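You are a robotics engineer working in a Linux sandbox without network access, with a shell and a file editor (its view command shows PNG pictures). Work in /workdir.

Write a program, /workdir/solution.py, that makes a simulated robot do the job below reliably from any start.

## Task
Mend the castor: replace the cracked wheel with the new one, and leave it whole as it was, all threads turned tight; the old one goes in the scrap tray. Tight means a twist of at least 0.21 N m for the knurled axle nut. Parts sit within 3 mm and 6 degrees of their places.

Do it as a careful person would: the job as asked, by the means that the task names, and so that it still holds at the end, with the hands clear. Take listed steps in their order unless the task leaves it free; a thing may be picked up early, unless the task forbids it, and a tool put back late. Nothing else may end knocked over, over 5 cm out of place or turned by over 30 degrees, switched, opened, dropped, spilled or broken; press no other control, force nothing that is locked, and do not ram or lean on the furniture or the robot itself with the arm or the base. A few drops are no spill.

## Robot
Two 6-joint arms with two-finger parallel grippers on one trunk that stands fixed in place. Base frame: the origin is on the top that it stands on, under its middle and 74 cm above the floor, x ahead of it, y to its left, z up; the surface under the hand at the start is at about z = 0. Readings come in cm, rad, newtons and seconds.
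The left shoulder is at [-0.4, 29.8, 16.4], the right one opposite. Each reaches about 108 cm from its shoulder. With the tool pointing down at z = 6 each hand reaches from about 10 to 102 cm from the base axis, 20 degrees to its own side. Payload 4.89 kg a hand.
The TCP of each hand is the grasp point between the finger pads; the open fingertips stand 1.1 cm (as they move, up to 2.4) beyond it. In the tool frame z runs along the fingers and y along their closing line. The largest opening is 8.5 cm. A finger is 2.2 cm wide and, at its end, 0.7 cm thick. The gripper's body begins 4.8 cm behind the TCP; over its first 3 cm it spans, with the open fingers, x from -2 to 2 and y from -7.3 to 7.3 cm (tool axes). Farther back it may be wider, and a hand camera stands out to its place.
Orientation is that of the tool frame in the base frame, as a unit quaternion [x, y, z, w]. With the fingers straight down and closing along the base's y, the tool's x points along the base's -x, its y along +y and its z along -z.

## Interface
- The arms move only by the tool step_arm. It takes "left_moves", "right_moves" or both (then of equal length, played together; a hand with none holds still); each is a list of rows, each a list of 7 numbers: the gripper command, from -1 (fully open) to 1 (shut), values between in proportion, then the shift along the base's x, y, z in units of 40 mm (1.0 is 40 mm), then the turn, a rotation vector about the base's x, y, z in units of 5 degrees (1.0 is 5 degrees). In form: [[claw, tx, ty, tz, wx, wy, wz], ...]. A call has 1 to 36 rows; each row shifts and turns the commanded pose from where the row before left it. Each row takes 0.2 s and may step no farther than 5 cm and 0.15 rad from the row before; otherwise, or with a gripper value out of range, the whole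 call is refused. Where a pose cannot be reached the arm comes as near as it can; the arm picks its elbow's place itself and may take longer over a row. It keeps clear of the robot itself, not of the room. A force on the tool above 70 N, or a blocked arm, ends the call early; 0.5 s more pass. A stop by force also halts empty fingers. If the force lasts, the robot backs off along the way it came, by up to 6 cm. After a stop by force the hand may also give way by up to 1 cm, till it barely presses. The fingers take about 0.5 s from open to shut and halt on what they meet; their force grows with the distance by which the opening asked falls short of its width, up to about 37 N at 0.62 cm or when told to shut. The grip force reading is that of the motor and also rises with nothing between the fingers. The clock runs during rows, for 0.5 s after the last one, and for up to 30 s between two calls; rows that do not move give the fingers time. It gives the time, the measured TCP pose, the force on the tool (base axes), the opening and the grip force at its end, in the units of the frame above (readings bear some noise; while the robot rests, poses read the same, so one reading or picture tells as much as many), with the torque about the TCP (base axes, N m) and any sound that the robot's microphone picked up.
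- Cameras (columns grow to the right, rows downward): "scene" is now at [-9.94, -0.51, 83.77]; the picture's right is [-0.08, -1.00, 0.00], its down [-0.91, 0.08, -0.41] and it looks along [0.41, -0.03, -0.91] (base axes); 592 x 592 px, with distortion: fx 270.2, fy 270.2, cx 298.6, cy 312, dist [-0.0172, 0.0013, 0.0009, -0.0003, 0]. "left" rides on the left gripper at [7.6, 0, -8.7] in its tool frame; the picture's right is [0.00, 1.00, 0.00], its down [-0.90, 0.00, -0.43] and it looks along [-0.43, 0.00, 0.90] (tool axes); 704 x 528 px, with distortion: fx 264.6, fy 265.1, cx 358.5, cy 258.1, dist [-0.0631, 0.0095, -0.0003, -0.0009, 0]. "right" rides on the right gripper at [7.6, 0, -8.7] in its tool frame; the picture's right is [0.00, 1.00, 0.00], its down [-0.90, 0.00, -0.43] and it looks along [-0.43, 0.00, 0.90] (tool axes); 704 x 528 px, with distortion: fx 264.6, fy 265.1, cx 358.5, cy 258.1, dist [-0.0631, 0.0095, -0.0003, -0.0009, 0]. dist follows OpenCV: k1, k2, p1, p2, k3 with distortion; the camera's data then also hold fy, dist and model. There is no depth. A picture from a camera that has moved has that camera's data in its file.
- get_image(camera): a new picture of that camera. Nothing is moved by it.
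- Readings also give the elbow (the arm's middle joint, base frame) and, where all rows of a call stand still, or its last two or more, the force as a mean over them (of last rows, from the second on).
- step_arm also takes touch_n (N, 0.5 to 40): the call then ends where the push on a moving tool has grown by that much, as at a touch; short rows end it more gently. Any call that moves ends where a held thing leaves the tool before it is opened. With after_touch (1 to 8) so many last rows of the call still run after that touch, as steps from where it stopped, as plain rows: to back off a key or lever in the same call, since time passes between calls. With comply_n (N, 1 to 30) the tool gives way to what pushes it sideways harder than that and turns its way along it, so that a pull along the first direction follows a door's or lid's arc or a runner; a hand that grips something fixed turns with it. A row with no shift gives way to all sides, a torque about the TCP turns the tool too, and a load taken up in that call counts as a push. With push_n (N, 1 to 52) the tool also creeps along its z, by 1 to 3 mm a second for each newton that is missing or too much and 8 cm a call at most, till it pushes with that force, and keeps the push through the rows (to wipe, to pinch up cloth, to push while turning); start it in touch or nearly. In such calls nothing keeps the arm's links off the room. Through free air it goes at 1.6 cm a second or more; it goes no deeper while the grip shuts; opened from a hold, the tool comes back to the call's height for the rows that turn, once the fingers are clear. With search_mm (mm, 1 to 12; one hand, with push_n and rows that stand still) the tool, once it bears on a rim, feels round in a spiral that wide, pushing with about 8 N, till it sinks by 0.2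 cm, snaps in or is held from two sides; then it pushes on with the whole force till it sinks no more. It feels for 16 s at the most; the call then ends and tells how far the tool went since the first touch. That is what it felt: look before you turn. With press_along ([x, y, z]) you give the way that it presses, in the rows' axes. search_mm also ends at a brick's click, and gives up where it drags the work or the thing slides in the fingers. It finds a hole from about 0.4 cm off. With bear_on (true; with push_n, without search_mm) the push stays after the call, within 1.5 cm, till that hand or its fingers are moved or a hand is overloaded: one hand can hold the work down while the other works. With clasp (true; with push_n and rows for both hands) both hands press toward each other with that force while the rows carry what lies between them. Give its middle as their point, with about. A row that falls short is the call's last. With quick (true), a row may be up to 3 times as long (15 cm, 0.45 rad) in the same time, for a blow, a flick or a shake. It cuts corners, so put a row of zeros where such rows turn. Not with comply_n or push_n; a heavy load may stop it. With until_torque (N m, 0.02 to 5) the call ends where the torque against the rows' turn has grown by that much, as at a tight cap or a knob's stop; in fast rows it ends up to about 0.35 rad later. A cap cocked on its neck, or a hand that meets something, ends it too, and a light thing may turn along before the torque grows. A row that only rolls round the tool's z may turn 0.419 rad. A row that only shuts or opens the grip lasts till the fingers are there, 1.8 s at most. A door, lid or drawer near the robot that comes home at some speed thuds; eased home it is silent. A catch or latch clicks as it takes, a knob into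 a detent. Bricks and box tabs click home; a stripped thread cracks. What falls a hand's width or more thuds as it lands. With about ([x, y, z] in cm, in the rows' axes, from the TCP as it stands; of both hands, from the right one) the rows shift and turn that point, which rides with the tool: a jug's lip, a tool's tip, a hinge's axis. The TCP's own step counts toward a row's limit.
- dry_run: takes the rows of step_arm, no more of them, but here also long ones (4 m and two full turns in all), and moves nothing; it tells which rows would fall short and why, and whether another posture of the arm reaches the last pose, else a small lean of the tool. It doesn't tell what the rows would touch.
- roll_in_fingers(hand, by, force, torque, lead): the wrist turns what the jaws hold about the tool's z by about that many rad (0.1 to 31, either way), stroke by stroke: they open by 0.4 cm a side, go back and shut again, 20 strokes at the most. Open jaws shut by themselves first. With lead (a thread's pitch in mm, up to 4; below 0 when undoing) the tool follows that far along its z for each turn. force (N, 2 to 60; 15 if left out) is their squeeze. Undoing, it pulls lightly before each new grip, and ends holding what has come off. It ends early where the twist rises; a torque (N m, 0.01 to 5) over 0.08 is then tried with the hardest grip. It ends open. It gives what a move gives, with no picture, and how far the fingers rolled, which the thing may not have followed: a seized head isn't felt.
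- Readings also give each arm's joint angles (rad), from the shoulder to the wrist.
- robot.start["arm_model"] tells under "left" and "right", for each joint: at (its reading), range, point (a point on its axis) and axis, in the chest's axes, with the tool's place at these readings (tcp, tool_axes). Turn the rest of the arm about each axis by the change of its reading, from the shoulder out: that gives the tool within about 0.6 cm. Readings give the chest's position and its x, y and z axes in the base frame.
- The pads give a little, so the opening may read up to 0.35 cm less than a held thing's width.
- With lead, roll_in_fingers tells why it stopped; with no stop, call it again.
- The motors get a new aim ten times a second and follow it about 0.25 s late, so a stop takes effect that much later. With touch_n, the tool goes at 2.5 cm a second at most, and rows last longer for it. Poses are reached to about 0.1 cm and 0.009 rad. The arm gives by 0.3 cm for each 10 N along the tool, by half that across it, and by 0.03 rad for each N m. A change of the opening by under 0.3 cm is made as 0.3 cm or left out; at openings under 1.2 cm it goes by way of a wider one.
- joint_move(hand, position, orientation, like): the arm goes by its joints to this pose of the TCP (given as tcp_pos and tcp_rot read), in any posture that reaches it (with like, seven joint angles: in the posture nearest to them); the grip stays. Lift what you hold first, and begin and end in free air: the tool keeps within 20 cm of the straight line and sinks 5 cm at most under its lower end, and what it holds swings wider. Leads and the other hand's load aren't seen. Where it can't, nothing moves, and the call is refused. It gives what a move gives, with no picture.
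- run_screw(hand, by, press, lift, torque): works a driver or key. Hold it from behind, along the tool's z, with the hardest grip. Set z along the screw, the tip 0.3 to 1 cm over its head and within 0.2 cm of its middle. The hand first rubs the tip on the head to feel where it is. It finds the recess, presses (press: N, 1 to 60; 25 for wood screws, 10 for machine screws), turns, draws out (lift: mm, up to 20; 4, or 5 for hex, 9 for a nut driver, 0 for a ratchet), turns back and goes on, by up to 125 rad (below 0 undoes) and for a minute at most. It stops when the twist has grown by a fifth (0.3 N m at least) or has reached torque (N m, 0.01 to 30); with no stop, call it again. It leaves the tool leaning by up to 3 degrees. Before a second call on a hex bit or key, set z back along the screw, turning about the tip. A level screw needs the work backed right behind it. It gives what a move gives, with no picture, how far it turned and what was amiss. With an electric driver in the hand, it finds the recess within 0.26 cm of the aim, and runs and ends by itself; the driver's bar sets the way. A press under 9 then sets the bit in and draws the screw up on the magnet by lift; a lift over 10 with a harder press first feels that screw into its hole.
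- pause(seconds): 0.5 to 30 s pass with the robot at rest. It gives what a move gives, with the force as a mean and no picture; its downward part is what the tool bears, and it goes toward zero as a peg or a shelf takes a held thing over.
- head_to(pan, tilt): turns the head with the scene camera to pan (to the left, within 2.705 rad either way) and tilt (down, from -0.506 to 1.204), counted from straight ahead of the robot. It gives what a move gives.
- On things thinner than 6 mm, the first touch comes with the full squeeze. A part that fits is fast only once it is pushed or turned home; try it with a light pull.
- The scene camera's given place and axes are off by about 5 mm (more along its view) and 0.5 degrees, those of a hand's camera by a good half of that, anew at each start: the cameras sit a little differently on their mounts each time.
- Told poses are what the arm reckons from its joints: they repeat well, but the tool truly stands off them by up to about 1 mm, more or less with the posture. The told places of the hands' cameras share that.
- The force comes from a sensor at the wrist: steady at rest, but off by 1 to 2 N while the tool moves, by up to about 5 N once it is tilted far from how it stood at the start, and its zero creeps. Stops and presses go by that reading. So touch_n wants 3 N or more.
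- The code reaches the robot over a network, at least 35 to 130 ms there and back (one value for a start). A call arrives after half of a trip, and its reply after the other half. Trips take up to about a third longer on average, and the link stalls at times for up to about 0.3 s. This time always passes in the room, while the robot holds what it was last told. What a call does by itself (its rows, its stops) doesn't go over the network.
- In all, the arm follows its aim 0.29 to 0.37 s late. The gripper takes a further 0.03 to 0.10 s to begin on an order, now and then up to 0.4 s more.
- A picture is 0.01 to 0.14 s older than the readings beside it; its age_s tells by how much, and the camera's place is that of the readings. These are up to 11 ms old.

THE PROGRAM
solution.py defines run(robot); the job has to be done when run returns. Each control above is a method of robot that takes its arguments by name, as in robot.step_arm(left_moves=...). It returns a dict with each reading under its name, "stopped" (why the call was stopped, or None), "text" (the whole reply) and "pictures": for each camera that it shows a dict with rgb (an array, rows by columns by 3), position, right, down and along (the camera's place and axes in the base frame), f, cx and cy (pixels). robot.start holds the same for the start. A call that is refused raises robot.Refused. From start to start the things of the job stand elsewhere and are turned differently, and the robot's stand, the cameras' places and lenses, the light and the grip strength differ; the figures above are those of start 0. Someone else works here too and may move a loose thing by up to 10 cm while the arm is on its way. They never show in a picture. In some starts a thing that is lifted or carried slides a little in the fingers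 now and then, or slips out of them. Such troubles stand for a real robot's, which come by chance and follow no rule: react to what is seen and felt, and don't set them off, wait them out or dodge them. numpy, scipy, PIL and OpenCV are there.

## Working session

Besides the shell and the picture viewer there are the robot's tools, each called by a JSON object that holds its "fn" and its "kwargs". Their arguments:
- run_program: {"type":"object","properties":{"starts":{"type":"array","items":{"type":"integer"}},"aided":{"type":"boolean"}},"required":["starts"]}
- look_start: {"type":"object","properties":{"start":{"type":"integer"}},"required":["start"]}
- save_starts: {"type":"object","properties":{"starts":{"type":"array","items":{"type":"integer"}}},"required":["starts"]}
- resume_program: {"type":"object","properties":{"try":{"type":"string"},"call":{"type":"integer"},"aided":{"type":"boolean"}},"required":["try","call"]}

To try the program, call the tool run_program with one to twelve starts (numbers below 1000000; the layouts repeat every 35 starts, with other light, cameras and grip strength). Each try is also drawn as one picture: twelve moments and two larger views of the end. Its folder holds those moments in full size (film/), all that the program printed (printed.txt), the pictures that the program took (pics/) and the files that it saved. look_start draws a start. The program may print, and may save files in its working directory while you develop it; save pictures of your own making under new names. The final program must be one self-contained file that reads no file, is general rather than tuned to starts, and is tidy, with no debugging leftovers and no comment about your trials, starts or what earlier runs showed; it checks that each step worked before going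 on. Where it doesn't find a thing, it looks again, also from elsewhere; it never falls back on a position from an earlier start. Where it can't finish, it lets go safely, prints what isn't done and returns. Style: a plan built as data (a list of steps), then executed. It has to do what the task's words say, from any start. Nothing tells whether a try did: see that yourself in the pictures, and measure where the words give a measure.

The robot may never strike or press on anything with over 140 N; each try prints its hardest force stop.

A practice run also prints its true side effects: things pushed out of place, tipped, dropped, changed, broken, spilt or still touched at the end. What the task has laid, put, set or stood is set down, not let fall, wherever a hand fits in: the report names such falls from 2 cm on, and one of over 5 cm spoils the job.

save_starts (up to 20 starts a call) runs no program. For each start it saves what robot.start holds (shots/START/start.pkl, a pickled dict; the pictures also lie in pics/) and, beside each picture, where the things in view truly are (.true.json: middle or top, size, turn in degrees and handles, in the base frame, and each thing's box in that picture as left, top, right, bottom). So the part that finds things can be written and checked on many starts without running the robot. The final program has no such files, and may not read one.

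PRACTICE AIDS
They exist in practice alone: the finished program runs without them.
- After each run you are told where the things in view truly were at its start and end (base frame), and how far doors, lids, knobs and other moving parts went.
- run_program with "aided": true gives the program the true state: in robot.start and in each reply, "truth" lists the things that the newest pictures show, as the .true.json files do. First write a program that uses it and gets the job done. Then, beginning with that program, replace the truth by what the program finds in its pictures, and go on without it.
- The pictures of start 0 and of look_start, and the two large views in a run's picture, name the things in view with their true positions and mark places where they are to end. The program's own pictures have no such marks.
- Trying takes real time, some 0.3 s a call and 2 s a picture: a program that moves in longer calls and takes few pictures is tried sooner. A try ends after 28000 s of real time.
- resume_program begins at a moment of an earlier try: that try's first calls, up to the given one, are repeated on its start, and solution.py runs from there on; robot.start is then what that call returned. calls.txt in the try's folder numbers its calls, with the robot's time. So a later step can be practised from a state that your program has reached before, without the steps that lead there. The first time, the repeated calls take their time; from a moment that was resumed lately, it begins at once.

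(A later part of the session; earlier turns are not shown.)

```bash
cd /workdir; cat > summ.py <<'E'
import json,pickle,glob,os
for s in sorted(int(x) for x in os.listdir('shots')):
    d=pickle.load(open(f'shots/{s}/start.pkl','rb'))
    T={}
    for c in ['scene','left','right']:
        for t in json.load(open(f'shots/{s}/pics/000_{c}.true.json'))['things']:
            T[t['name']]=t
    g=lambda n:(T[n].get('centre',T[n].get('top')),T[n]['yaw']) if n in T else None
    print(s,'nut',g('knurled axle nut'),'new',g('new wheel'),'tray',g('scrap tray'),'leaf',g('leaflet'),'L',d['left_tcp_pos'],'R',d['right_tcp_pos'],[n for n in T if n not in ('knurled axle nut','new wheel','scrap tray','leaflet','outer wheel','thread guard','fork plate','cracked wheel','brake block','thick washer')])
E
python3 summ.py
python3 - <<'E'
from PIL import Image
import os
ss=sorted(int(x) for x in os.listdir('/workdir/shots'))
for k in range(3):
    M=Image.new('RGB',(4*480,3*480))
    for i,s in enumerate(ss[k*12:k*12+12]):
        M.paste(Image.open(f'/workdir/shots/{s}/pics/000_scene.png').resize((480,480),Image.LANCZOS),((i%4)*480,(i//4)*480))
    M.save(f'/tmp/m{k}.png')
E
```

```text
0 nut ([28.3, -15.6, 11.4], -45.0) new ([55.9, -29.0, 1.4], -50.0) tray ([8.1, 13.1, 0.4], -45.0) leaf ([50.8, 2.6, 13.3], -48.0) L [47.22, 5.07, 36.33] R [44.26, -42.9, 32.76] []
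1 nut ([28.3, -15.6, 11.4], -45.0) new ([61.9, -32.1, 1.4], -77.0) tray ([8.1, 13.1, 0.4], -45.0) leaf ([52.7, 2.7, 13.3], -49.0) L [38.82, 1.49, 37.31] R [53.33, -52.7, 36.78] []
2 nut ([28.3, -15.6, 11.4], -45.0) new ([48.7, -30.1, 1.4], -4.0) tray ([8.1, 13.1, 0.4], -45.0) leaf ([56.2, -1.6, 13.3], -42.0) L [47.21, 5.05, 38.46] R [46.87, -49.1, 40.22] []
3 nut ([28.3, -15.6, 11.4], -45.0) new ([44.2, -13.0, 1.4], -147.0) tray ([8.1, 13.1, 0.4], -45.0) leaf ([50.5, 8.3, 13.3], -44.0) L [47.25, 4.72, 31.92] R [45.53, -32.74, 39.59] []
4 nut ([28.3, -15.6, 11.4], -45.0) new ([42.9, -27.9, 1.4], 2.0) tray ([8.1, 13.1, 0.4], -45.0) leaf ([50.1, 8.3, 13.3], -46.0) L [47.42, 2.29, 32.83] R [51.34, -28.19, 32.87] []
5 nut ([28.3, -15.6, 11.4], -45.0) new ([35.8, -27.1, 1.4], -167.0) tray ([8.1, 13.1, 0.4], -45.0) leaf ([50.0, 4.9, 13.3], -50.0) L [56.06, -2.18, 32.94] R [49.18, -45.44, 37.05] []
6 nut ([28.3, -15.6, 11.4], -45.0) new ([37.9, -40.5, 1.4], 106.0) tray ([8.1, 13.1, 0.4], -45.0) leaf ([53.8, -1.8, 13.3], -56.0) L [47.46, 0.08, 30.87] R [45.7, -53.51, 36.23] []
7 nut ([26.9, 14.1, 11.4], -135.0) new ([17.4, 4.3, 1.4], 24.0) tray ([55.5, 34.3, 2.0], -135.0) leaf ([52.8, -3.7, 13.3], -138.0) L [54.23, 54.82, 33.16] R [38.7, 4.02, 36.32] []
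8 nut ([28.3, -15.6, 11.4], -45.0) new ([53.0, -21.5, 1.4], 7.0) tray ([8.1, 13.1, 0.4], -45.0) leaf ([51.5, 7.7, 13.3], -45.0) L [47.22, 5.44, 40.71] R [53.59, -58.51, 34.15] []
9 nut ([28.3, -15.6, 11.4], -45.0) new ([48.1, -19.2, 1.4], -50.0) tray ([8.1, 13.1, 0.4], -45.0) leaf ([50.7, 7.7, 13.3], -44.0) L [56.14, -1.55, 33.06] R [41.7, -37.63, 40.11] []
11 nut ([28.3, -15.6, 11.4], -45.0) new ([40.6, -25.4, 1.4], -113.0) tray ([8.1, 13.1, 0.4], -45.0) leaf ([51.5, 7.7, 13.3], -45.0) L [47.44, 0.98, 32.47] R [53.16, -44.17, 37.1] []
12 nut ([28.3, -15.6, 11.4], -45.0) new ([43.6, -23.3, 1.4], -105.0) tray ([8.1, 13.1, 0.4], -45.0) leaf ([48.7, 7.0, 13.3], -44.0) L [47.12, 5.8, 33.59] R [51.34, -28.18, 33.6] []
13 nut ([28.3, -15.6, 11.4], -45.0) new ([44.3, -23.8, 1.4], -38.0) tray ([8.1, 13.1, 0.4], -45.0) leaf ([53.0, 2.5, 13.3], -48.0) L [38.84, -0.44, 37.52] R [49.57, -48.25, 36.27] []
14 nut ([26.9, 14.1, 11.4], -135.0) new ([19.0, 2.4, 1.4], 76.0) tray ([55.5, 34.3, 2.0], -135.0) leaf ([51.8, -1.9, 13.3], -135.0) L [56.01, 53.83, 39.51] R [38.83, -0.87, 36.46] []
15 nut ([28.3, -15.6, 11.4], -45.0) new ([43.6, -19.7, 1.4], 69.0) tray ([8.1, 13.1, 0.4], -45.0) leaf ([50.0, 5.8, 13.3], -44.0) L [38.8, 1.69, 36.62] R [47.64, -42.55, 32.76] []
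16 nut ([24.7, -12.0, 11.4], -45.0) new ([45.0, -25.6, 1.4], 71.0) tray ([4.6, 16.6, 0.4], -45.0) leaf ([41.4, 9.0, 13.3], -33.0) L [46.7, 8.69, 32.77] R [51.33, -28.23, 32.71] []
17 nut ([26.9, 14.1, 11.4], -135.0) new ([21.5, -15.5, 1.4], 145.0) tray ([55.5, 34.3, 2.0], -135.0) leaf ([55.2, -1.1, 13.3], -137.0) L [53.64, 47.87, 33.97] R [47.4, -2.68, 34.15] []
18 nut ([28.3, -15.6, 11.4], -45.0) new ([47.8, -30.7, 1.4], -105.0) tray ([8.1, 13.1, 0.4], -45.0) leaf ([55.5, -1.6, 13.3], -41.0) L [47.23, 4.75, 37.45] R [54.59, -53.84, 30.49] []
19 nut ([28.3, -15.6, 11.4], -45.0) new ([42.3, -26.6, 1.4], -145.0) tray ([8.1, 13.1, 0.4], -45.0) leaf ([51.5, 7.7, 13.3], -45.0) L [56.05, -2.68, 31.67] R [40.88, -45.86, 30.07] []
20 nut ([24.7, -12.0, 11.4], -45.0) new ([32.2, -24.1, 1.4], -72.0) tray ([4.6, 16.6, 0.4], -45.0) leaf ([54.4, 0.9, 13.3], -39.0) L [47.37, 3.24, 38.56] R [51.53, -47.48, 31.67] []
21 nut ([28.3, -15.6, 11.4], -45.0) new ([54.9, -40.5, 1.4], -36.0) tray ([8.1, 13.1, 0.4], -45.0) leaf ([58.9, -2.1, 13.3], -44.0) L [38.49, -4.6, 37.27] R [40.04, -47.13, 32.64] []
22 nut ([28.3, -15.6, 11.4], -45.0) new ([36.1, -27.8, 1.4], -99.0) tray ([8.1, 13.1, 0.4], -45.0) leaf ([54.6, 2.3, 13.3], -46.0) L [38.71, -2.66, 35.48] R [46.55, -53.01, 35.36] []
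23 nut ([28.3, -15.6, 11.4], -45.0) new ([54.7, -29.3, 1.4], -121.0) tray ([8.1, 13.1, 0.4], -45.0) leaf ([57.3, -0.6, 13.3], -43.0) L [47.23, 4.57, 35.11] R [53.52, -55.36, 33.82] []
24 nut ([28.3, -15.6, 11.4], -45.0) new ([44.4, -34.6, 1.4], 19.0) tray ([8.1, 13.1, 0.4], -45.0) leaf ([52.8, 3.5, 13.3], -49.0) L [47.45, -1.67, 29.73] R [50.12, -60.35, 39.25] []
25 nut ([26.9, 14.1, 11.4], -135.0) new ([18.5, -2.6, 1.4], 51.0) tray ([55.5, 34.3, 2.0], -135.0) leaf ([54.4, 0.1, 13.3], -134.0) L [46.24, 46.02, 40.26] R [47.43, -1.84, 39.45] []
26 nut ([26.9, 14.1, 11.4], -135.0) new ([10.8, -8.2, 1.4], -118.0) tray ([55.5, 34.3, 2.0], -135.0) leaf ([52.1, -1.1, 13.3], -130.0) L [42.67, 48.67, 32.83] R [47.33, -3.53, 36.26] []
27 nut ([28.3, -15.6, 11.4], -45.0) new ([52.6, -27.9, 1.4], 146.0) tray ([8.1, 13.1, 0.4], -45.0) leaf ([51.5, 7.7, 13.3], -45.0) L [47.44, 1.96, 33.08] R [53.32, -53.52, 30.44] []
28 nut ([28.3, -15.6, 11.4], -45.0) new ([34.4, -37.6, 1.4], 38.0) tray ([8.1, 13.1, 0.4], -45.0) leaf ([53.6, -1.4, 13.3], -54.0) L [55.73, -5.89, 32.59] R [49.84, -46.85, 32.58] []
29 nut ([28.3, -15.6, 11.4], -45.0) new ([54.4, -29.9, 1.4], -155.0) tray ([8.1, 13.1, 0.4], -45.0) leaf ([49.4, 5.9, 13.3], -42.0) L [47.48, 0.83, 39.84] R [47.29, -40.7, 38.31] []
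30 nut ([26.9, 14.1, 11.4], -135.0) new ([17.2, -0.4, 1.4], 63.0) tray ([55.5, 34.3, 2.0], -135.0) leaf ([54.1, -0.5, 13.3], -136.0) L [56.63, 51.89, 40.13] R [38.76, 2.33, 35.82] []
31 nut ([28.3, -15.6, 11.4], -45.0) new ([46.5, -20.7, 1.4], -176.0) tray ([8.1, 13.1, 0.4], -45.0) leaf ([48.8, 6.0, 13.3], -45.0) L [46.91, 7.16, 30.19] R [52.14, -42.73, 36.48] []
32 nut ([28.3, -15.6, 11.4], -45.0) new ([43.4, -25.0, 1.4], -158.0) tray ([8.1, 13.1, 0.4], -45.0) leaf ([52.5, 2.0, 13.3], -51.0) L [47.14, 5.27, 36.55] R [46.88, -43.92, 32.3] []
33 nut ([28.3, -15.6, 11.4], -45.0) new ([40.6, -30.9, 1.4], 101.0) tray ([8.1, 13.1, 0.4], -45.0) leaf ([52.0, 4.3, 13.3], -43.0) L [47.31, 4.3, 30.32] R [40.59, -51.09, 38.91] []
34 nut ([28.3, -15.6, 11.4], -45.0) new ([31.2, -31.5, 1.4], 56.0) tray ([8.1, 13.1, 0.4], -45.0) leaf ([57.7, -0.8, 13.3], -41.0) L [38.82, -2.02, 34.98] R [41.95, -46.98, 39.32] []
```

View /tmp/m0.png

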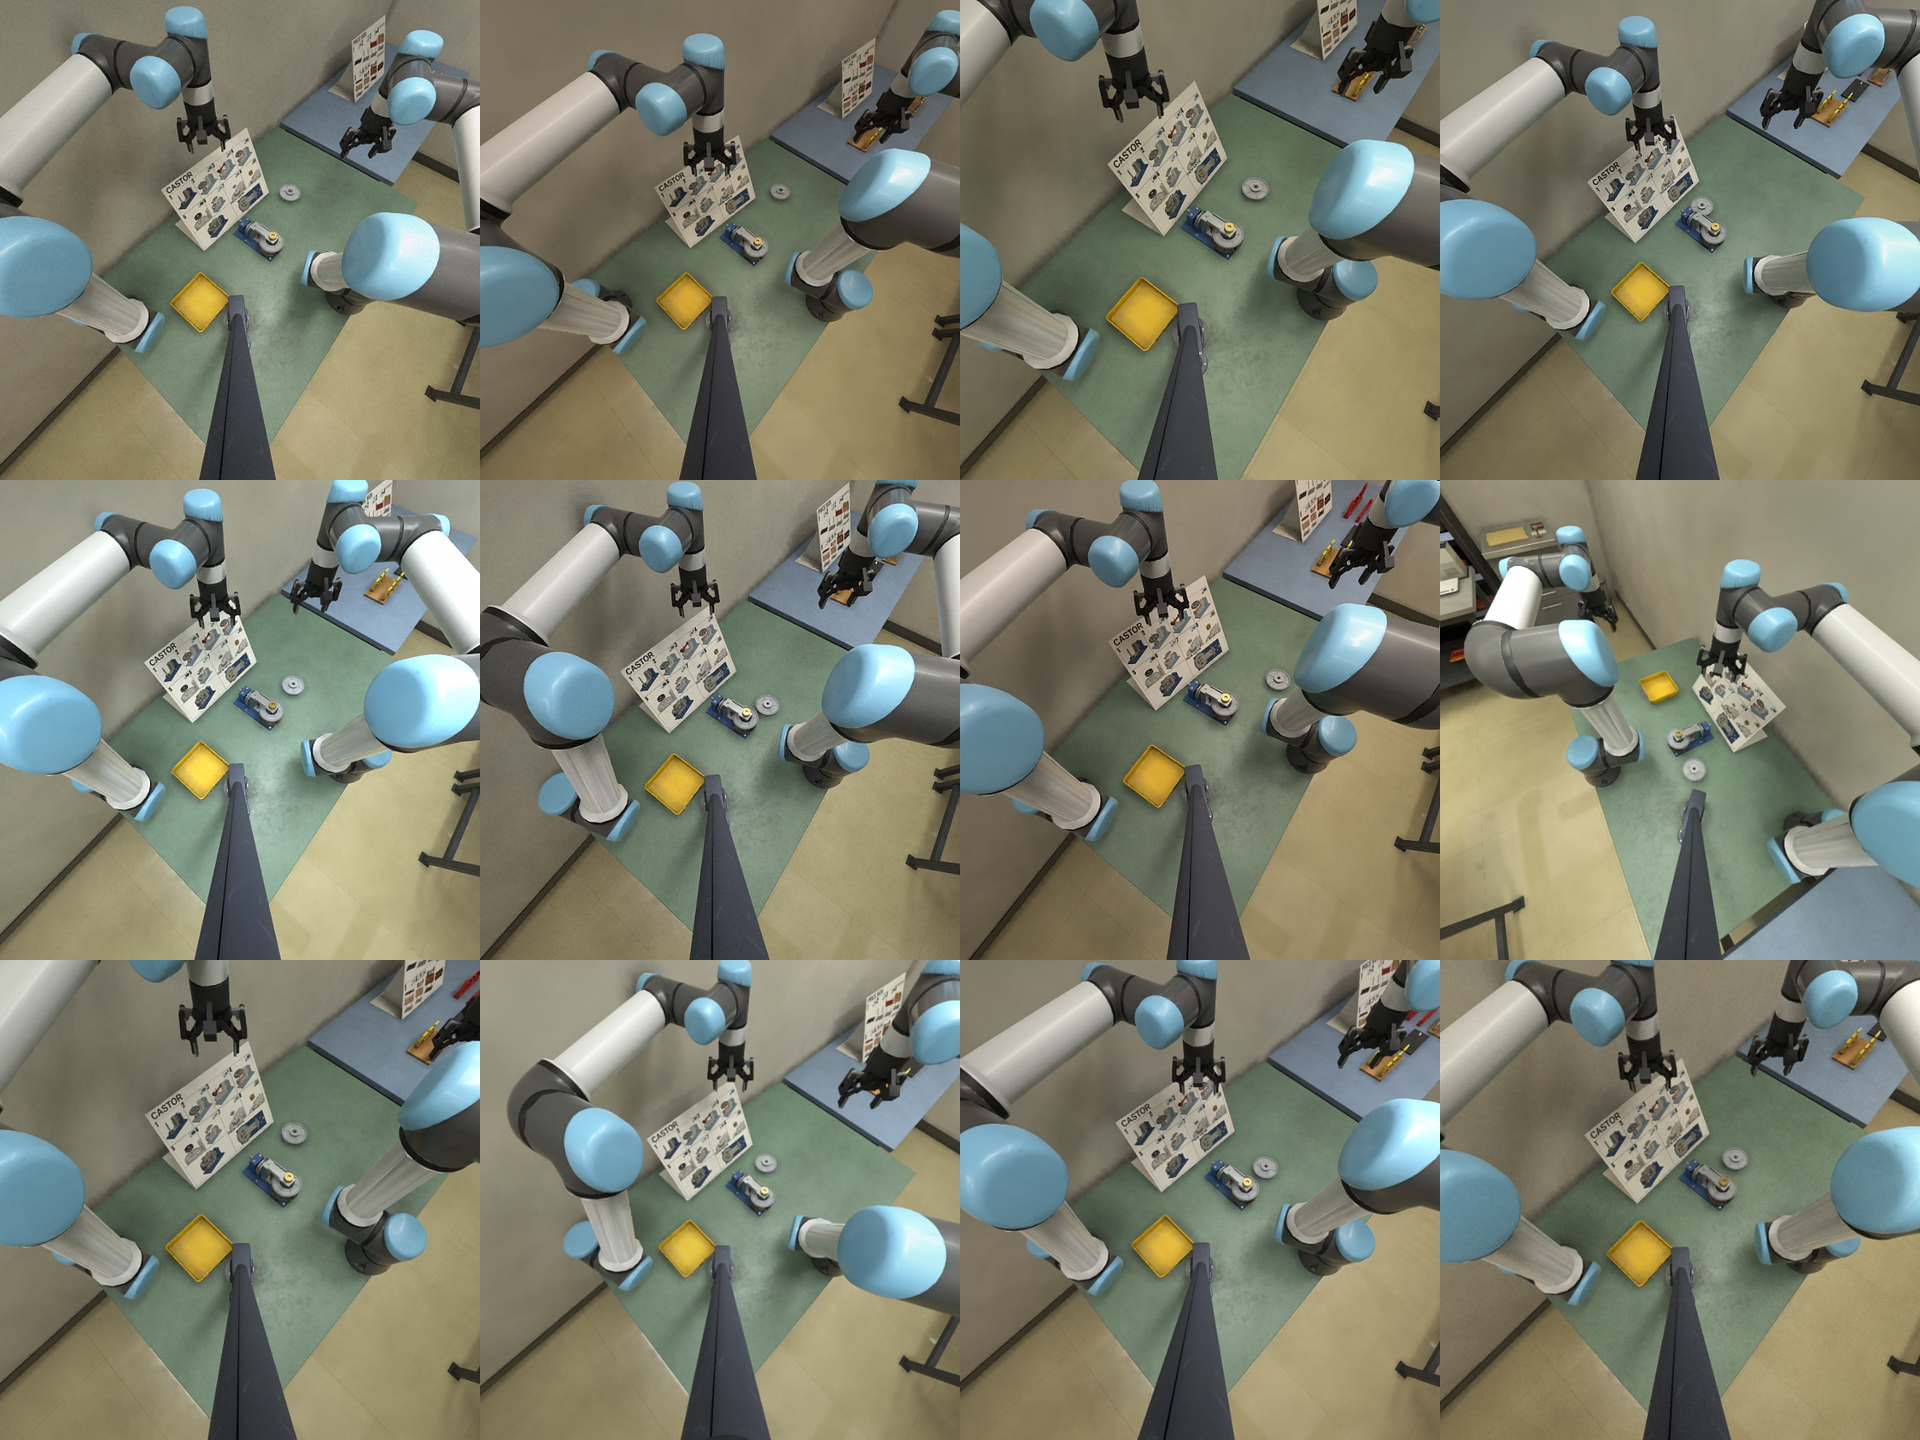

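{"fn": "look_start", "kwargs": {"start": 26}}

```text
t: 0.0
left_tcp_pos: [42.67, 48.67, 32.83]
left_tcp_rot: [0.0, 1.0, 0.0, 0.0]
left_ft_force: [0.1, 0.0, 0.0]
left_torque: [0.0, 0.01, 0.0]
left_opening: 8.51
left_grip_force: 0.0
left_joint angles: [-0.548, -0.346, 0.0, 1.901, 1.553, 1.571, -0.548]
left_elbow: [-5.91, 33.89, 56.41]
right_tcp_pos: [47.33, -3.53, 36.26]
right_tcp_rot: [0.0, 1.0, 0.0, 0.0]
right_ft_force: [-0.1, -0.2, 0.0]
right_torque: [0.02, -0.03, -0.01]
right_opening: 8.51
right_grip_force: 0.0
right_joint angles: [0.51, 0.134, 0.0, 1.388, 1.522, 1.571, 0.51]
right_elbow: [10.6, -38.6, 58.51]
chest position: [0.0, 0.01, 16.4]
chest axes: [[1.0, -0.0002, 0.0], [0.0002, 1.0, 0.0], [0.0, 0.0, 1.0]]
head pan, tilt: [0.134, 1.122]
pictures: runs/003_start26/pics/000_scene.png, runs/003_start26/pics/000_right.png, runs/003_start26/pics/000_left.png
```

```bash
mkdir -p /workdir/dev; cd /workdir; cat > dev/base.py <<'E'
import numpy as np
from scipy.spatial.transform import Rotation as Rot

DOWN = Rot.from_quat([0,1,0,0])
def down(yaw_deg): return Rot.from_euler('z', yaw_deg, degrees=True)*DOWN
class Arm:
    def __init__(s, robot, hand):
        s.r, s.h = robot, hand
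        s.last = robot.start
        s.claw = -1.0
    @property
    def p(s): return np.array(s.last[s.h+'_tcp_pos'], float)
    @property
    def R(s): return Rot.from_quat(s.last[s.h+'_tcp_rot'])
    def go(s, p=None, R=None, claw=None, step=4.0, rstep=0.14, **kw):
        p = s.p if p is None else np.array(p, float)
        R = s.R if R is None else R
        if claw is not None: s.claw = claw
        d = p - s.p; w = (R*s.R.inv()).as_rotvec()
        n = int(max(1, np.ceil(np.linalg.norm(d)/step), np.ceil(np.linalg.norm(w)/rstep)))
        row = [s.claw, *(d/n/4.0), *(np.degrees(w)/n/5.0)]
        while n > 0:
            k = min(n, 36); n -= k
            s.last = s.r.step_arm(**{s.h+'_moves': [list(map(float,row))]*k}, **kw)
            if s.last['stopped']: print('STOP', s.last['stopped']); break
        return s.last
def cam_pose(target, dist, az, el):
    """tool pose whose camera looks at target from azimuth az, elevation el"""
    az, el = np.radians([az, el])
    a = -np.array([np.cos(az)*np.cos(el), np.sin(az)*np.cos(el), np.sin(el)])
    right = np.array([np.sin(az), -np.cos(az), 0.0])
    dn = np.cross(a, right)
    Rc = np.stack([right, dn, a], 1)
    Rt = np.array([[0,1,0],[-0.9026,0,-0.4305],[-0.4305,0,0.9026]]).T
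    R = Rot.from_matrix(Rc@Rt.T)
    return np.array(target) - a*dist - R.apply([7.6,0,-8.7]), R
E
cat > dev/e1.py <<'E'
def run(robot):
    a = Arm(robot, 'right')
    r = a.go([40,-35,33])
    print(r['text']); print(r.keys(), r['pictures'].keys())
    c = np.array([28.3,-15.6,8])
    def look(t,d,az,el):
        p,R = cam_pose(t,d,az,el)
        print('look',az,el,p.round(1),R.as_quat().round(2), R.apply([0,0,1]).round(2))
        a.go(p,R); print(a.last['text'])
        robot.get_image(camera='right')
    look(c,26,180,75)
    look(c+[2,2,0],18,180,88)
    look(c+[2,2,0],18,225,70)
    look(c+[2,2,0],18,225,45)
    look(c+[2,2,0],24,225,70)
E
cat dev/base.py dev/e1.py > solution.py; python3 -c "
exec(open('/workdir/dev/base.py').read())
for az,el in [(180,65),(180,90),(225,45),(-45,30)]:
    p,R=cam_pose([0,0,0],18,az,el);print(p,R.as_matrix().round(2))"
```

```text
[-8.31956238e-02 -1.93358926e-15  7.54767279e+00] [[-1.    0.   -0.01]
 [ 0.    1.   -0.  ]
 [ 0.01 -0.   -1.  ]]
[ 3.11438351e+00 -3.81401980e-16  6.87567461e+00] [[-0.9   0.   -0.43]
 [ 0.    1.    0.  ]
 [ 0.43  0.   -0.9 ]]
[-1.88064555 -1.88064555  7.06403784] [[-0.67 -0.71  0.24]
 [-0.67  0.71  0.24]
 [-0.33  0.   -0.94]]
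[ 3.10937276 -3.10937276  6.13497254] [[ 0.58 -0.71 -0.4 ]
 [-0.58 -0.71  0.4 ]
 [-0.57  0.   -0.82]]
```

View /workdir/runs/003_start26/pics/000_scene.png

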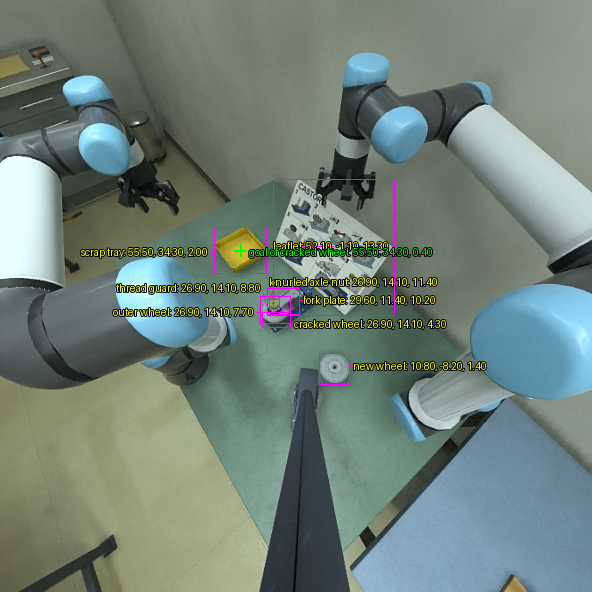

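{"fn": "run_program", "kwargs": {"starts": [0], "aided": true}}

```text
start 0: the program ran to its end; ended at 11 s after 11 calls; force stops 0; side effects: none; picture: runs/004_start0/film.png
truly, at the start (base frame, cm): new wheel middle [55.9, -29.0, 1.4], turned -50.0 degrees; brake block middle [29.1, -14.7, 6.0], turned -45.0 degrees; outer wheel middle [28.3, -15.6, 7.7], turned -45.0 degrees; thread guard middle [28.3, -15.6, 8.8], turned -45.0 degrees; fork plate middle [31.0, -12.8, 10.2], turned -45.0 degrees; thick washer middle [28.3, -15.6, 10.4], turned -45.0 degrees; knurled axle nut middle [28.3, -15.6, 11.4], turned -45.0 degrees; cracked wheel middle [28.3, -15.6, 4.3], turned -45.0 degrees; scrap tray top [8.1, 13.1, 0.4], turned -45.0 degrees; leaflet middle [50.8, 2.6, 13.3], turned -48.0 degrees
truly, at the end (base frame, cm): new wheel middle [55.9, -29.0, 1.4], turned -50.0 degrees; outer wheel middle [28.3, -15.6, 7.7], turned -45.0 degrees; thread guard middle [28.3, -15.6, 8.8], turned -45.0 degrees; fork plate middle [31.0, -12.8, 10.2], turned -45.0 degrees; thick washer middle [28.3, -15.6, 10.4], turned -45.0 degrees; knurled axle nut middle [28.3, -15.6, 11.4], turned -45.0 degrees; cracked wheel middle [28.3, -15.6, 4.3], turned -45.0 degrees; scrap tray top [8.1, 13.1, 0.4], turned -45.0 degrees; leaflet middle [50.8, 2.6, 13.3], turned -48.0 degrees; scrap tray middle [8.1, 13.1, 2.0], turned -45.0 degrees
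  ]
t: 7.5
left_tcp_pos: [47.22, 5.06, 36.33]
left_tcp_rot: [0.0, 1.0, 0.0, 0.0]
left_ft_force: [-0.3, 0.0, -0.2]
left_torque: [0.01, -0.05, -0.01]
left_opening: 8.52
left_grip_force: 0.0
left_joint angles: [0.485, 0.106, 0.0, 1.415, 1.524, 1.571, 0.487]
left_elbow: [9.7, 39.3, 58.71]
right_tcp_pos: [30.78, -13.19, 15.59]
right_tcp_rot: [-0.382, 0.923, -0.019, -0.042]
right_ft_force: [0.0, 0.4, 0.5]
right_torque: [-0.05, 0.01, -0.01]
right_opening: 8.52
right_grip_force: 0.1
right_joint angles: [0.52, -0.164, 0.0, 2.204, 1.953, 1.599, -0.264]
right_elbow: [-0.4, -44.79, 58.3]
right joints allow a turn about the tool's z of: [3.316, -2.793]
chest position: [0.02, 0.0, 16.41]
chest axes: [[1.0, 0.0, 0.0], [0.0, 1.0, 0.0], [0.0, 0.0, 1.0]]
head pan, tilt: [-0.082, 1.152]
look 225 45 [ 28.4 -15.5  15.1] [-0.38  0.91  0.06  0.16] [ 0.24  0.24 -0.94]
t: 9.3
left_tcp_pos: [47.22, 5.06, 36.33]
left_tcp_rot: [0.0, 1.0, -0.001, 0.0]
left_ft_force: [0.0, 0.1, -0.1]
left_torque: [-0.01, 0.0, -0.01]
left_opening: 8.52
left_grip_force: 0.0
left_joint angles: [0.485, 0.106, 0.0, 1.415, 1.524, 1.569, 0.487]
left_elbow: [9.7, 39.3, 58.71]
right_tcp_pos: [28.38, -15.43, 15.1]
right_tcp_rot: [-0.376, 0.911, 0.064, 0.156]
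right_ft_force: [0.6, 0.8, -1.5]
right_torque: [-0.05, 0.03, 0.0]
right_opening: 8.52
right_grip_force: 0.0
right_joint angles: [0.372, -0.515, 0.0, 2.578, 2.375, 1.436, -0.391]
right_elbow: [-13.81, -48.98, 53.41]
right joints allow a turn about the tool's z of: [3.316, -2.618]
chest position: [0.02, 0.0, 16.41]
chest axes: [[1.0, -0.0001, 0.0], [0.0001, 1.0, 0.0], [0.0, 0.0, 1.0]]
head pan, tilt: [-0.082, 1.152]
look 225 70 [ 29.3 -14.6  21.2] [-0.38  0.92 -0.02 -0.04] [-0.07 -0.07 -1.  ]
t: 11.0
left_tcp_pos: [47.22, 5.06, 36.33]
left_tcp_rot: [0.0, 1.0, 0.0, 0.0]
left_ft_force: [0.0, 0.1, -0.2]
left_torque: [0.0, -0.01, -0.02]
left_opening: 8.52
left_grip_force: 0.1
left_joint angles: [0.487, 0.106, 0.0, 1.415, 1.524, 1.571, 0.487]
left_elbow: [9.7, 39.3, 58.71]
right_tcp_pos: [29.27, -14.66, 21.21]
right_tcp_rot: [-0.385, 0.922, -0.018, -0.044]
right_ft_force: [-0.6, 0.1, 0.2]
right_torque: [-0.01, -0.07, 0.0]
right_opening: 8.52
right_grip_force: 0.0
right_joint angles: [0.504, -0.281, 0.0, 2.136, 1.763, 1.599, -0.284]
right_elbow: [-4.59, -47.1, 57.2]
right joints allow a turn about the tool's z of: [3.316, -2.618]
chest position: [0.02, 0.0, 16.41]
chest axes: [[1.0, 0.0001, 0.0], [-0.0001, 1.0, 0.0], [0.0, 0.0, 1.0]]
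head pan, tilt: [-0.082, 1.152]
```

```bash
cd /workdir; ls -R runs/004_start0; head -60 runs/004_start0/printed.txt; cat runs/004_start0/calls.txt
```

```text
runs/004_start0:
calls.txt
film
film.png
pics
printed.txt
solution.py

runs/004_start0/film:
00_0s.png
01_0s.png
02_5s.png
03_5s.png
04_5s.png
05_5s.png
06_11s.png
07_11s.png
08_11s.png
09_11s.png
10_11s.png
11_11s.png

runs/004_start0/pics:
000_left.json
000_left.png
000_right.json
000_right.png
000_scene.json
000_scene.png
003_right.json
003_right.png
006_right.json
006_right.png
008_right.json
008_right.png
010_right.json
010_right.png
013_right.json
013_right.png
t: 1.4
left_tcp_pos: [47.22, 5.06, 36.32]
left_tcp_rot: [0.0, 1.0, 0.0, 0.0]
left_ft_force: [0.1, 0.1, 0.0]
left_torque: [-0.01, 0.01, 0.0]
left_opening: 8.52
left_grip_force: 0.1
left_joint angles: [0.487, 0.106, 0.0, 1.415, 1.524, 1.571, 0.487]
left_elbow: [9.7, 39.3, 58.71]
right_tcp_pos: [39.96, -35.0, 33.01]
right_tcp_rot: [0.0, 1.0, 0.0, -0.001]
right_ft_force: [-0.2, 0.3, 0.5]
right_torque: [-0.03, -0.03, -0.01]
right_opening: 8.52
right_grip_force: 0.1
right_joint angles: [-0.192, -0.415, 0.0, 1.937, 1.522, 1.571, -0.192]
right_elbow: [-10.7, -38.01, 55.31]
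right joints allow a turn about the tool's z of: [3.142, -2.793]
chest position: [0.02, 0.0, 16.41]
chest axes: [[1.0, 0.0, 0.0], [0.0, 1.0, 0.0], [0.0, 0.0, 1.0]]
head pan, tilt: [-0.082, 1.152]
dict_keys(['stopped', 'text', 't', 'left_tcp_pos', 'left_tcp_rot', 'left_ft_force', 'left_torque', 'left_opening', 'left_grip_force', 'left_joint angles', 'left_elbow', 'right_tcp_pos', 'right_tcp_rot', 'right_ft_force', 'right_torque', 'right_opening', 'right_grip_force', 'right_joint angles', 'right_elbow', "right joints allow a turn about the tool's z of", 'chest position', 'chest axes', 'head pan, tilt', 'truth', 'pictures']) dict_keys([])
look 180 75 [ 27.5 -15.6  23.2] [ 0.    1.    0.   -0.09] [-0.18  0.   -0.98]
t: 3.7
left_tcp_pos: [47.22, 5.07, 36.32]
left_tcp_rot: [0.0, 1.0, 0.0, 0.0]
left_ft_force: [0.0, 0.1, 0.1]
left_torque: [-0.01, 0.01, -0.01]
left_opening: 8.52
left_grip_force: 0.1
left_joint angles: [0.485, 0.106, 0.0, 1.415, 1.524, 1.571, 0.487]
left_elbow: [9.7, 39.3, 58.71]
right_tcp_pos: [27.45, -15.65, 23.13]
right_tcp_rot: [0.001, 0.996, 0.001, -0.091]
right_ft_force: [-0.3, -0.6, 1.0]
right_torque: [0.07, -0.04, -0.01]
right_opening: 8.52
right_grip_force: 0.1
right_joint angles: [0.424, -0.333, 0.0, 2.108, 1.611, 1.496, 0.419]
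right_elbow: [-7.02, -47.11, 56.59]
right joints allow a turn about the tool's z of: [2.618, -3.316]
chest position: [0.02, 0.0, 16.41]
chest axes: [[1.0, 0.0, 0.0], [0.0, 1.0, 0.0], [0.0, 0.0, 1.0]]
head pan, tilt: [-0.082, 1.152]
look 180 88 [ 33.2 -13.6  15. ] [ 0.    0.98  0.   -0.2 ] [-0.4   0.   -0.92]
t: 5.2
left_tcp_pos: [47.24, 5.09, 36.33]
left_tcp_rot: [0.0, 1.0, 0.0, 0.0]
left_ft_force: [-0.2, 0.1, -0.2]
left_torque: [0.0, -0.04, -0.02]
left_opening: 8.52
left_grip_force: 0.2
left_joint angles: [0.485, 0.106, 0.0, 1.415, 1.524, 1.571, 0.487]
left_elbow: [9.7, 39.3, 58.71]
right_tcp_pos: [33.16, -13.6, 14.9]
right_tcp_rot: [-0.001, 0.979, 0.001, -0.205]
right_ft_force: [-0.3, -0.3, 0.8]
right_torque: [0.03, -0.06, 0.01]
right_opening: 8.52
right_grip_force: 0.0
1 1.4 s step_arm
2 3.7 s step_arm
3 3.8 s get_image
4 5.2 s step_arm
5 5.3 s get_image
6 7.5 s step_arm
7 7.7 s get_image
8 9.3 s step_arm
9 9.4 s get_image
10 11.0 s step_arm
11 11.2 s get_image
```

```bash
cd /workdir; cat > dev/crop.py <<'E'
import sys
from PIL import Image
# crop.py out scale  file:l,t,r,b ...
out=sys.argv[1]; sc=float(sys.argv[2]); ims=[]
for a in sys.argv[3:]:
    f,_,b=a.partition(':'); im=Image.open(f).convert('RGB')
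    if b: im=im.crop(tuple(map(int,b.split(','))))
    ims.append(im.resize((int(im.width*sc),int(im.height*sc)),Image.BICUBIC))
n=len(ims); cols=min(n,max(1,2000//max(i.width for i in ims))); rows=-(-n//cols)
w=max(i.width for i in ims);h=max(i.height for i in ims)
M=Image.new('RGB',(cols*w,rows*h))
for k,i in enumerate(ims): M.paste(i,((k%cols)*w,(k//cols)*h))
M.save(out)
E
P=runs/004_start0/pics; python3 dev/crop.py /tmp/a.png 1.4 $P/003_right.png $P/006_right.png $P/008_right.png $P/010_right.png
```

```text
(no output)
```

View /tmp/a.png

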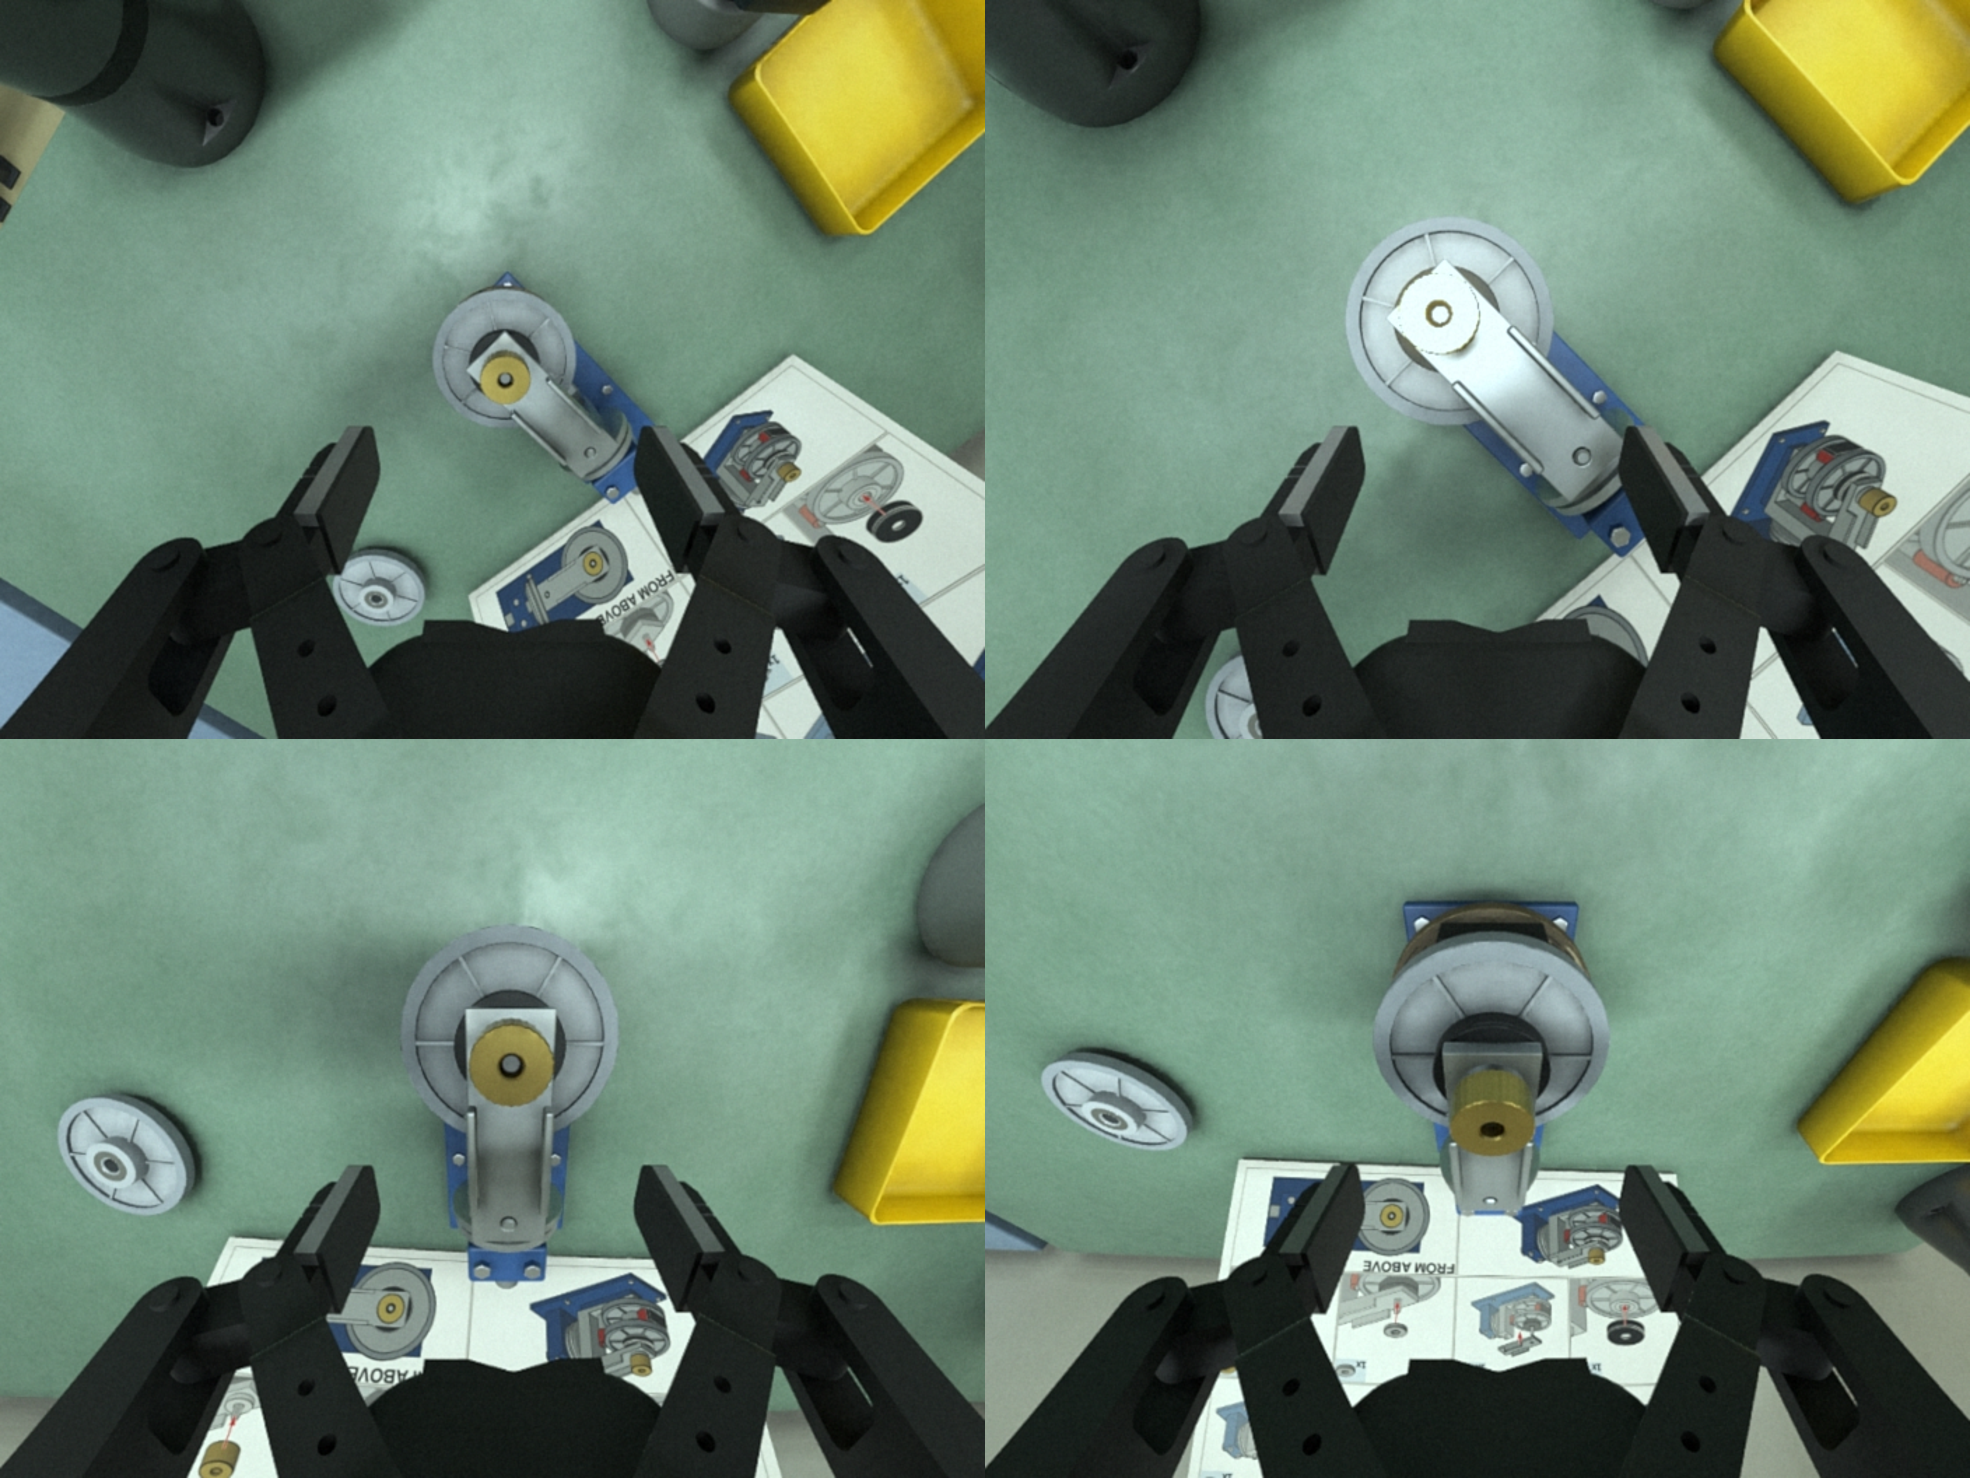

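```bash
cd /workdir; cat > dev/e1.py <<'E'
def run(robot):
    a = Arm(robot, 'right')
    r = a.go([35,-25,33])
    c = np.array([29.5,-14.4,7])
    def look(t,d,az,el):
        p,R = cam_pose(t,d,az,el)
        a.go(p,R); print('look',az,el,p.round(1),a.p, a.last['right_joint angles'])
        robot.get_image(camera='right')
    L = np.array([50.8,2.6,13.3]); u=np.array([np.cos(np.radians(-48)),np.sin(np.radians(-48)),0])
    n = np.array([-.743,-.669,0])
    look(L+[0,0,4],30,222,35)
    look(L+[0,0,6]-9*u,19,222,35)
    look(L+[0,0,6]+9*u,19,222,35)
    look(L+[0,0,-1]+9*u+4*n,20,222,45)
    look(L+[0,0,-1]-9*u+4*n,20,222,45)
    look(c,30,225,70)
    look(c,20,225,25)
    look(c,22,270,30)
    look(c,19,315,25)
    look(c,19,315,10)
    look(c,22,270,50)
    look(c,22,225,50)
    look(c,22,180,30)
    look(c,20,135,25)
    look(c,20,135,10)
    look(c,28,180,70)
    w=np.array([55.9,-29,1.4])
    look(w,35,180,70)
    look(w,16,180,70)
    look(w,17,180,35)
E
cat dev/base.py dev/e1.py > solution.py
```

```text
(no output)
```

{"fn": "run_program", "kwargs": {"starts": [0]}}

```text
start 0: the program ran to its end; ended at 41 s after 39 calls; force stops 2, the hardest at 102 N; side effects: none; picture: runs/005_start0/film.png
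truly, at the start (base frame, cm): new wheel middle [55.9, -29.0, 1.4], turned -50.0 degrees; brake block middle [29.1, -14.7, 6.0], turned -45.0 degrees; outer wheel middle [28.3, -15.6, 7.7], turned -45.0 degrees; thread guard middle [28.3, -15.6, 8.8], turned -45.0 degrees; fork plate middle [31.0, -12.8, 10.2], turned -45.0 degrees; thick washer middle [28.3, -15.6, 10.4], turned -45.0 degrees; knurled axle nut middle [28.3, -15.6, 11.4], turned -45.0 degrees; cracked wheel middle [28.3, -15.6, 4.3], turned -45.0 degrees; scrap tray top [8.1, 13.1, 0.4], turned -45.0 degrees; leaflet middle [50.8, 2.6, 13.3], turned -48.0 degrees
truly, at the end (base frame, cm): new wheel middle [55.9, -29.0, 1.4], turned -50.0 degrees; outer wheel middle [28.3, -15.6, 7.7], turned -45.0 degrees; thread guard middle [28.3, -15.6, 8.8], turned -45.0 degrees; fork plate middle [31.0, -12.8, 10.2], turned -45.0 degrees; thick washer middle [28.3, -15.6, 10.4], turned -45.0 degrees; knurled axle nut middle [28.3, -15.6, 11.4], turned -45.0 degrees; cracked wheel middle [28.3, -15.6, 4.3], turned -45.0 degrees; scrap tray top [8.1, 13.1, 0.4], turned -45.0 degrees; leaflet middle [50.8, 2.6, 13.3], turned -48.0 degrees
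look 222 35 [40.6 -6.6 30.7] [40.73 -6.54 30.69] [0.45, -0.269, 0.0, 2.107, 2.334, 1.431, -0.246]
look 222 35 [41.3  6.2 26.4] [41.37  6.18 26.34] [0.705, 0.045, 0.0, 1.955, 2.512, 1.555, -0.023]
STOP stopped in row 5 (left hand): the force on the tool passed its limit at 90 N (the readings are from after the stop) (hand on the other arm); the commanded pose is now the measured one
look 222 35 [53.4 -7.2 26.4] [47.23 -0.3  26.56] [0.579, 0.021, 0.0, 1.988, 2.543, 1.614, -0.234]
STOP stopped in row 3 (left hand): the force on the tool passed its limit at 102 N (the readings are from after the stop) (hand on the other arm); the commanded pose is now the measured one
look 222 45 [50.8 -9.5 20.8] [47.79 -2.61 25.51] [0.555, 0.019, 0.0, 1.983, 2.47, 1.649, -0.29]
look 222 45 [38.8  3.9 20.8] [38.64  4.04 20.81] [0.682, 0.052, 0.0, 2.021, 2.431, 1.499, -0.014]
look 225 70 [ 27.  -16.9  25.8] [ 26.93 -16.92  25.76] [0.471, -0.403, 0.0, 2.096, 1.604, 1.595, -0.309]
look 225 25 [ 24.7 -19.2  13.6] [ 25.29 -18.78  15.61] [0.087, -1.016, 0.0, 2.761, 2.183, 1.232, -0.621]
look 270 30 [ 29.5 -22.3  15.1] [ 29.45 -22.25  15.13] [-0.335, -0.681, 0.0, 2.566, 1.656, 1.005, -1.979]
look 315 25 [ 33.6 -18.5  13.2] [ 33.55 -18.53  13.13] [-0.023, -0.07, 0.0, 2.234, 1.627, 1.114, -2.505]
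look 315 10 [ 34.6 -19.5  11.4] [ 34.63 -19.46  11.49] [-0.117, 0.117, 0.0, 2.169, 1.45, 1.035, -2.714]
look 270 50 [ 29.5 -19.   17.3] [ 29.5  -19.05  17.31] [0.141, -0.525, 0.0, 2.428, 1.936, 1.319, -1.424]
look 225 50 [ 26.2 -17.7  17.3] [ 26.3  -17.67  17.29] [0.347, -0.628, 0.0, 2.517, 2.114, 1.466, -0.424]
look 180 30 [ 21.6 -14.4  15.1] [ 21.57 -14.33  15.12] [1.002, -0.382, 0.0, 2.623, 2.601, 2.07, 0.904]
look 135 25 [24.7 -9.6 13.6] [24.74 -9.67 13.55] [1.079, 0.033, 0.0, 2.204, 1.998, 2.222, 1.944]
look 135 10 [23.7 -8.6 11.6] [23.76 -8.61 11.61] [1.203, 0.206, 0.0, 2.136, 1.831, 2.409, 2.225]
look 180 70 [ 26.7 -14.4  23.9] [ 26.65 -14.4   23.98] [0.49, -0.368, 0.0, 2.124, 1.674, 1.522, 0.487]
look 180 70 [ 50.7 -29.   24.9] [ 50.67 -29.04  24.85] [-0.009, -0.028, 0.0, 1.829, 1.702, 1.571, -0.01]
look 180 70 [ 57.2 -29.    7. ] [ 57.16 -28.94   7.07] [-0.007, 0.312, 0.0, 1.941, 2.154, 1.573, 0.002]
look 180 35 [ 52.9 -29.    7.3] [ 52.81 -28.97   7.36] [-0.01, 0.187, 0.0, 2.475, 3.182, 1.566, -0.017]
```

```bash
cd /workdir; P=runs/005_start0/pics; ls $P/*.png | xargs -n1 basename | tr '\n' ' '; python3 - <<'E'
from PIL import Image
import glob
fs=sorted(glob.glob('/workdir/runs/005_start0/pics/*_right.png'))[1:]
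for i,f in enumerate(fs): Image.open(f).rotate(180).save(f'/tmp/v{i}.png')
E
python3 dev/crop.py /tmp/a.png 1.4 /tmp/v0.png /tmp/v1.png /tmp/v2.png /tmp/v4.png; python3 dev/crop.py /tmp/b.png 1.4 /tmp/v6.png /tmp/v8.png /tmp/v9.png /tmp/v14.png
```

```text
000_left.png 000_right.png 000_scene.png 003_right.png 006_right.png 008_right.png 010_right.png 012_right.png 015_right.png 017_right.png 019_right.png 022_right.png 024_right.png 026_right.png 029_right.png 031_right.png 033_right.png 036_right.png 038_right.png 041_right.png 043_right.png 045_right.png 
```

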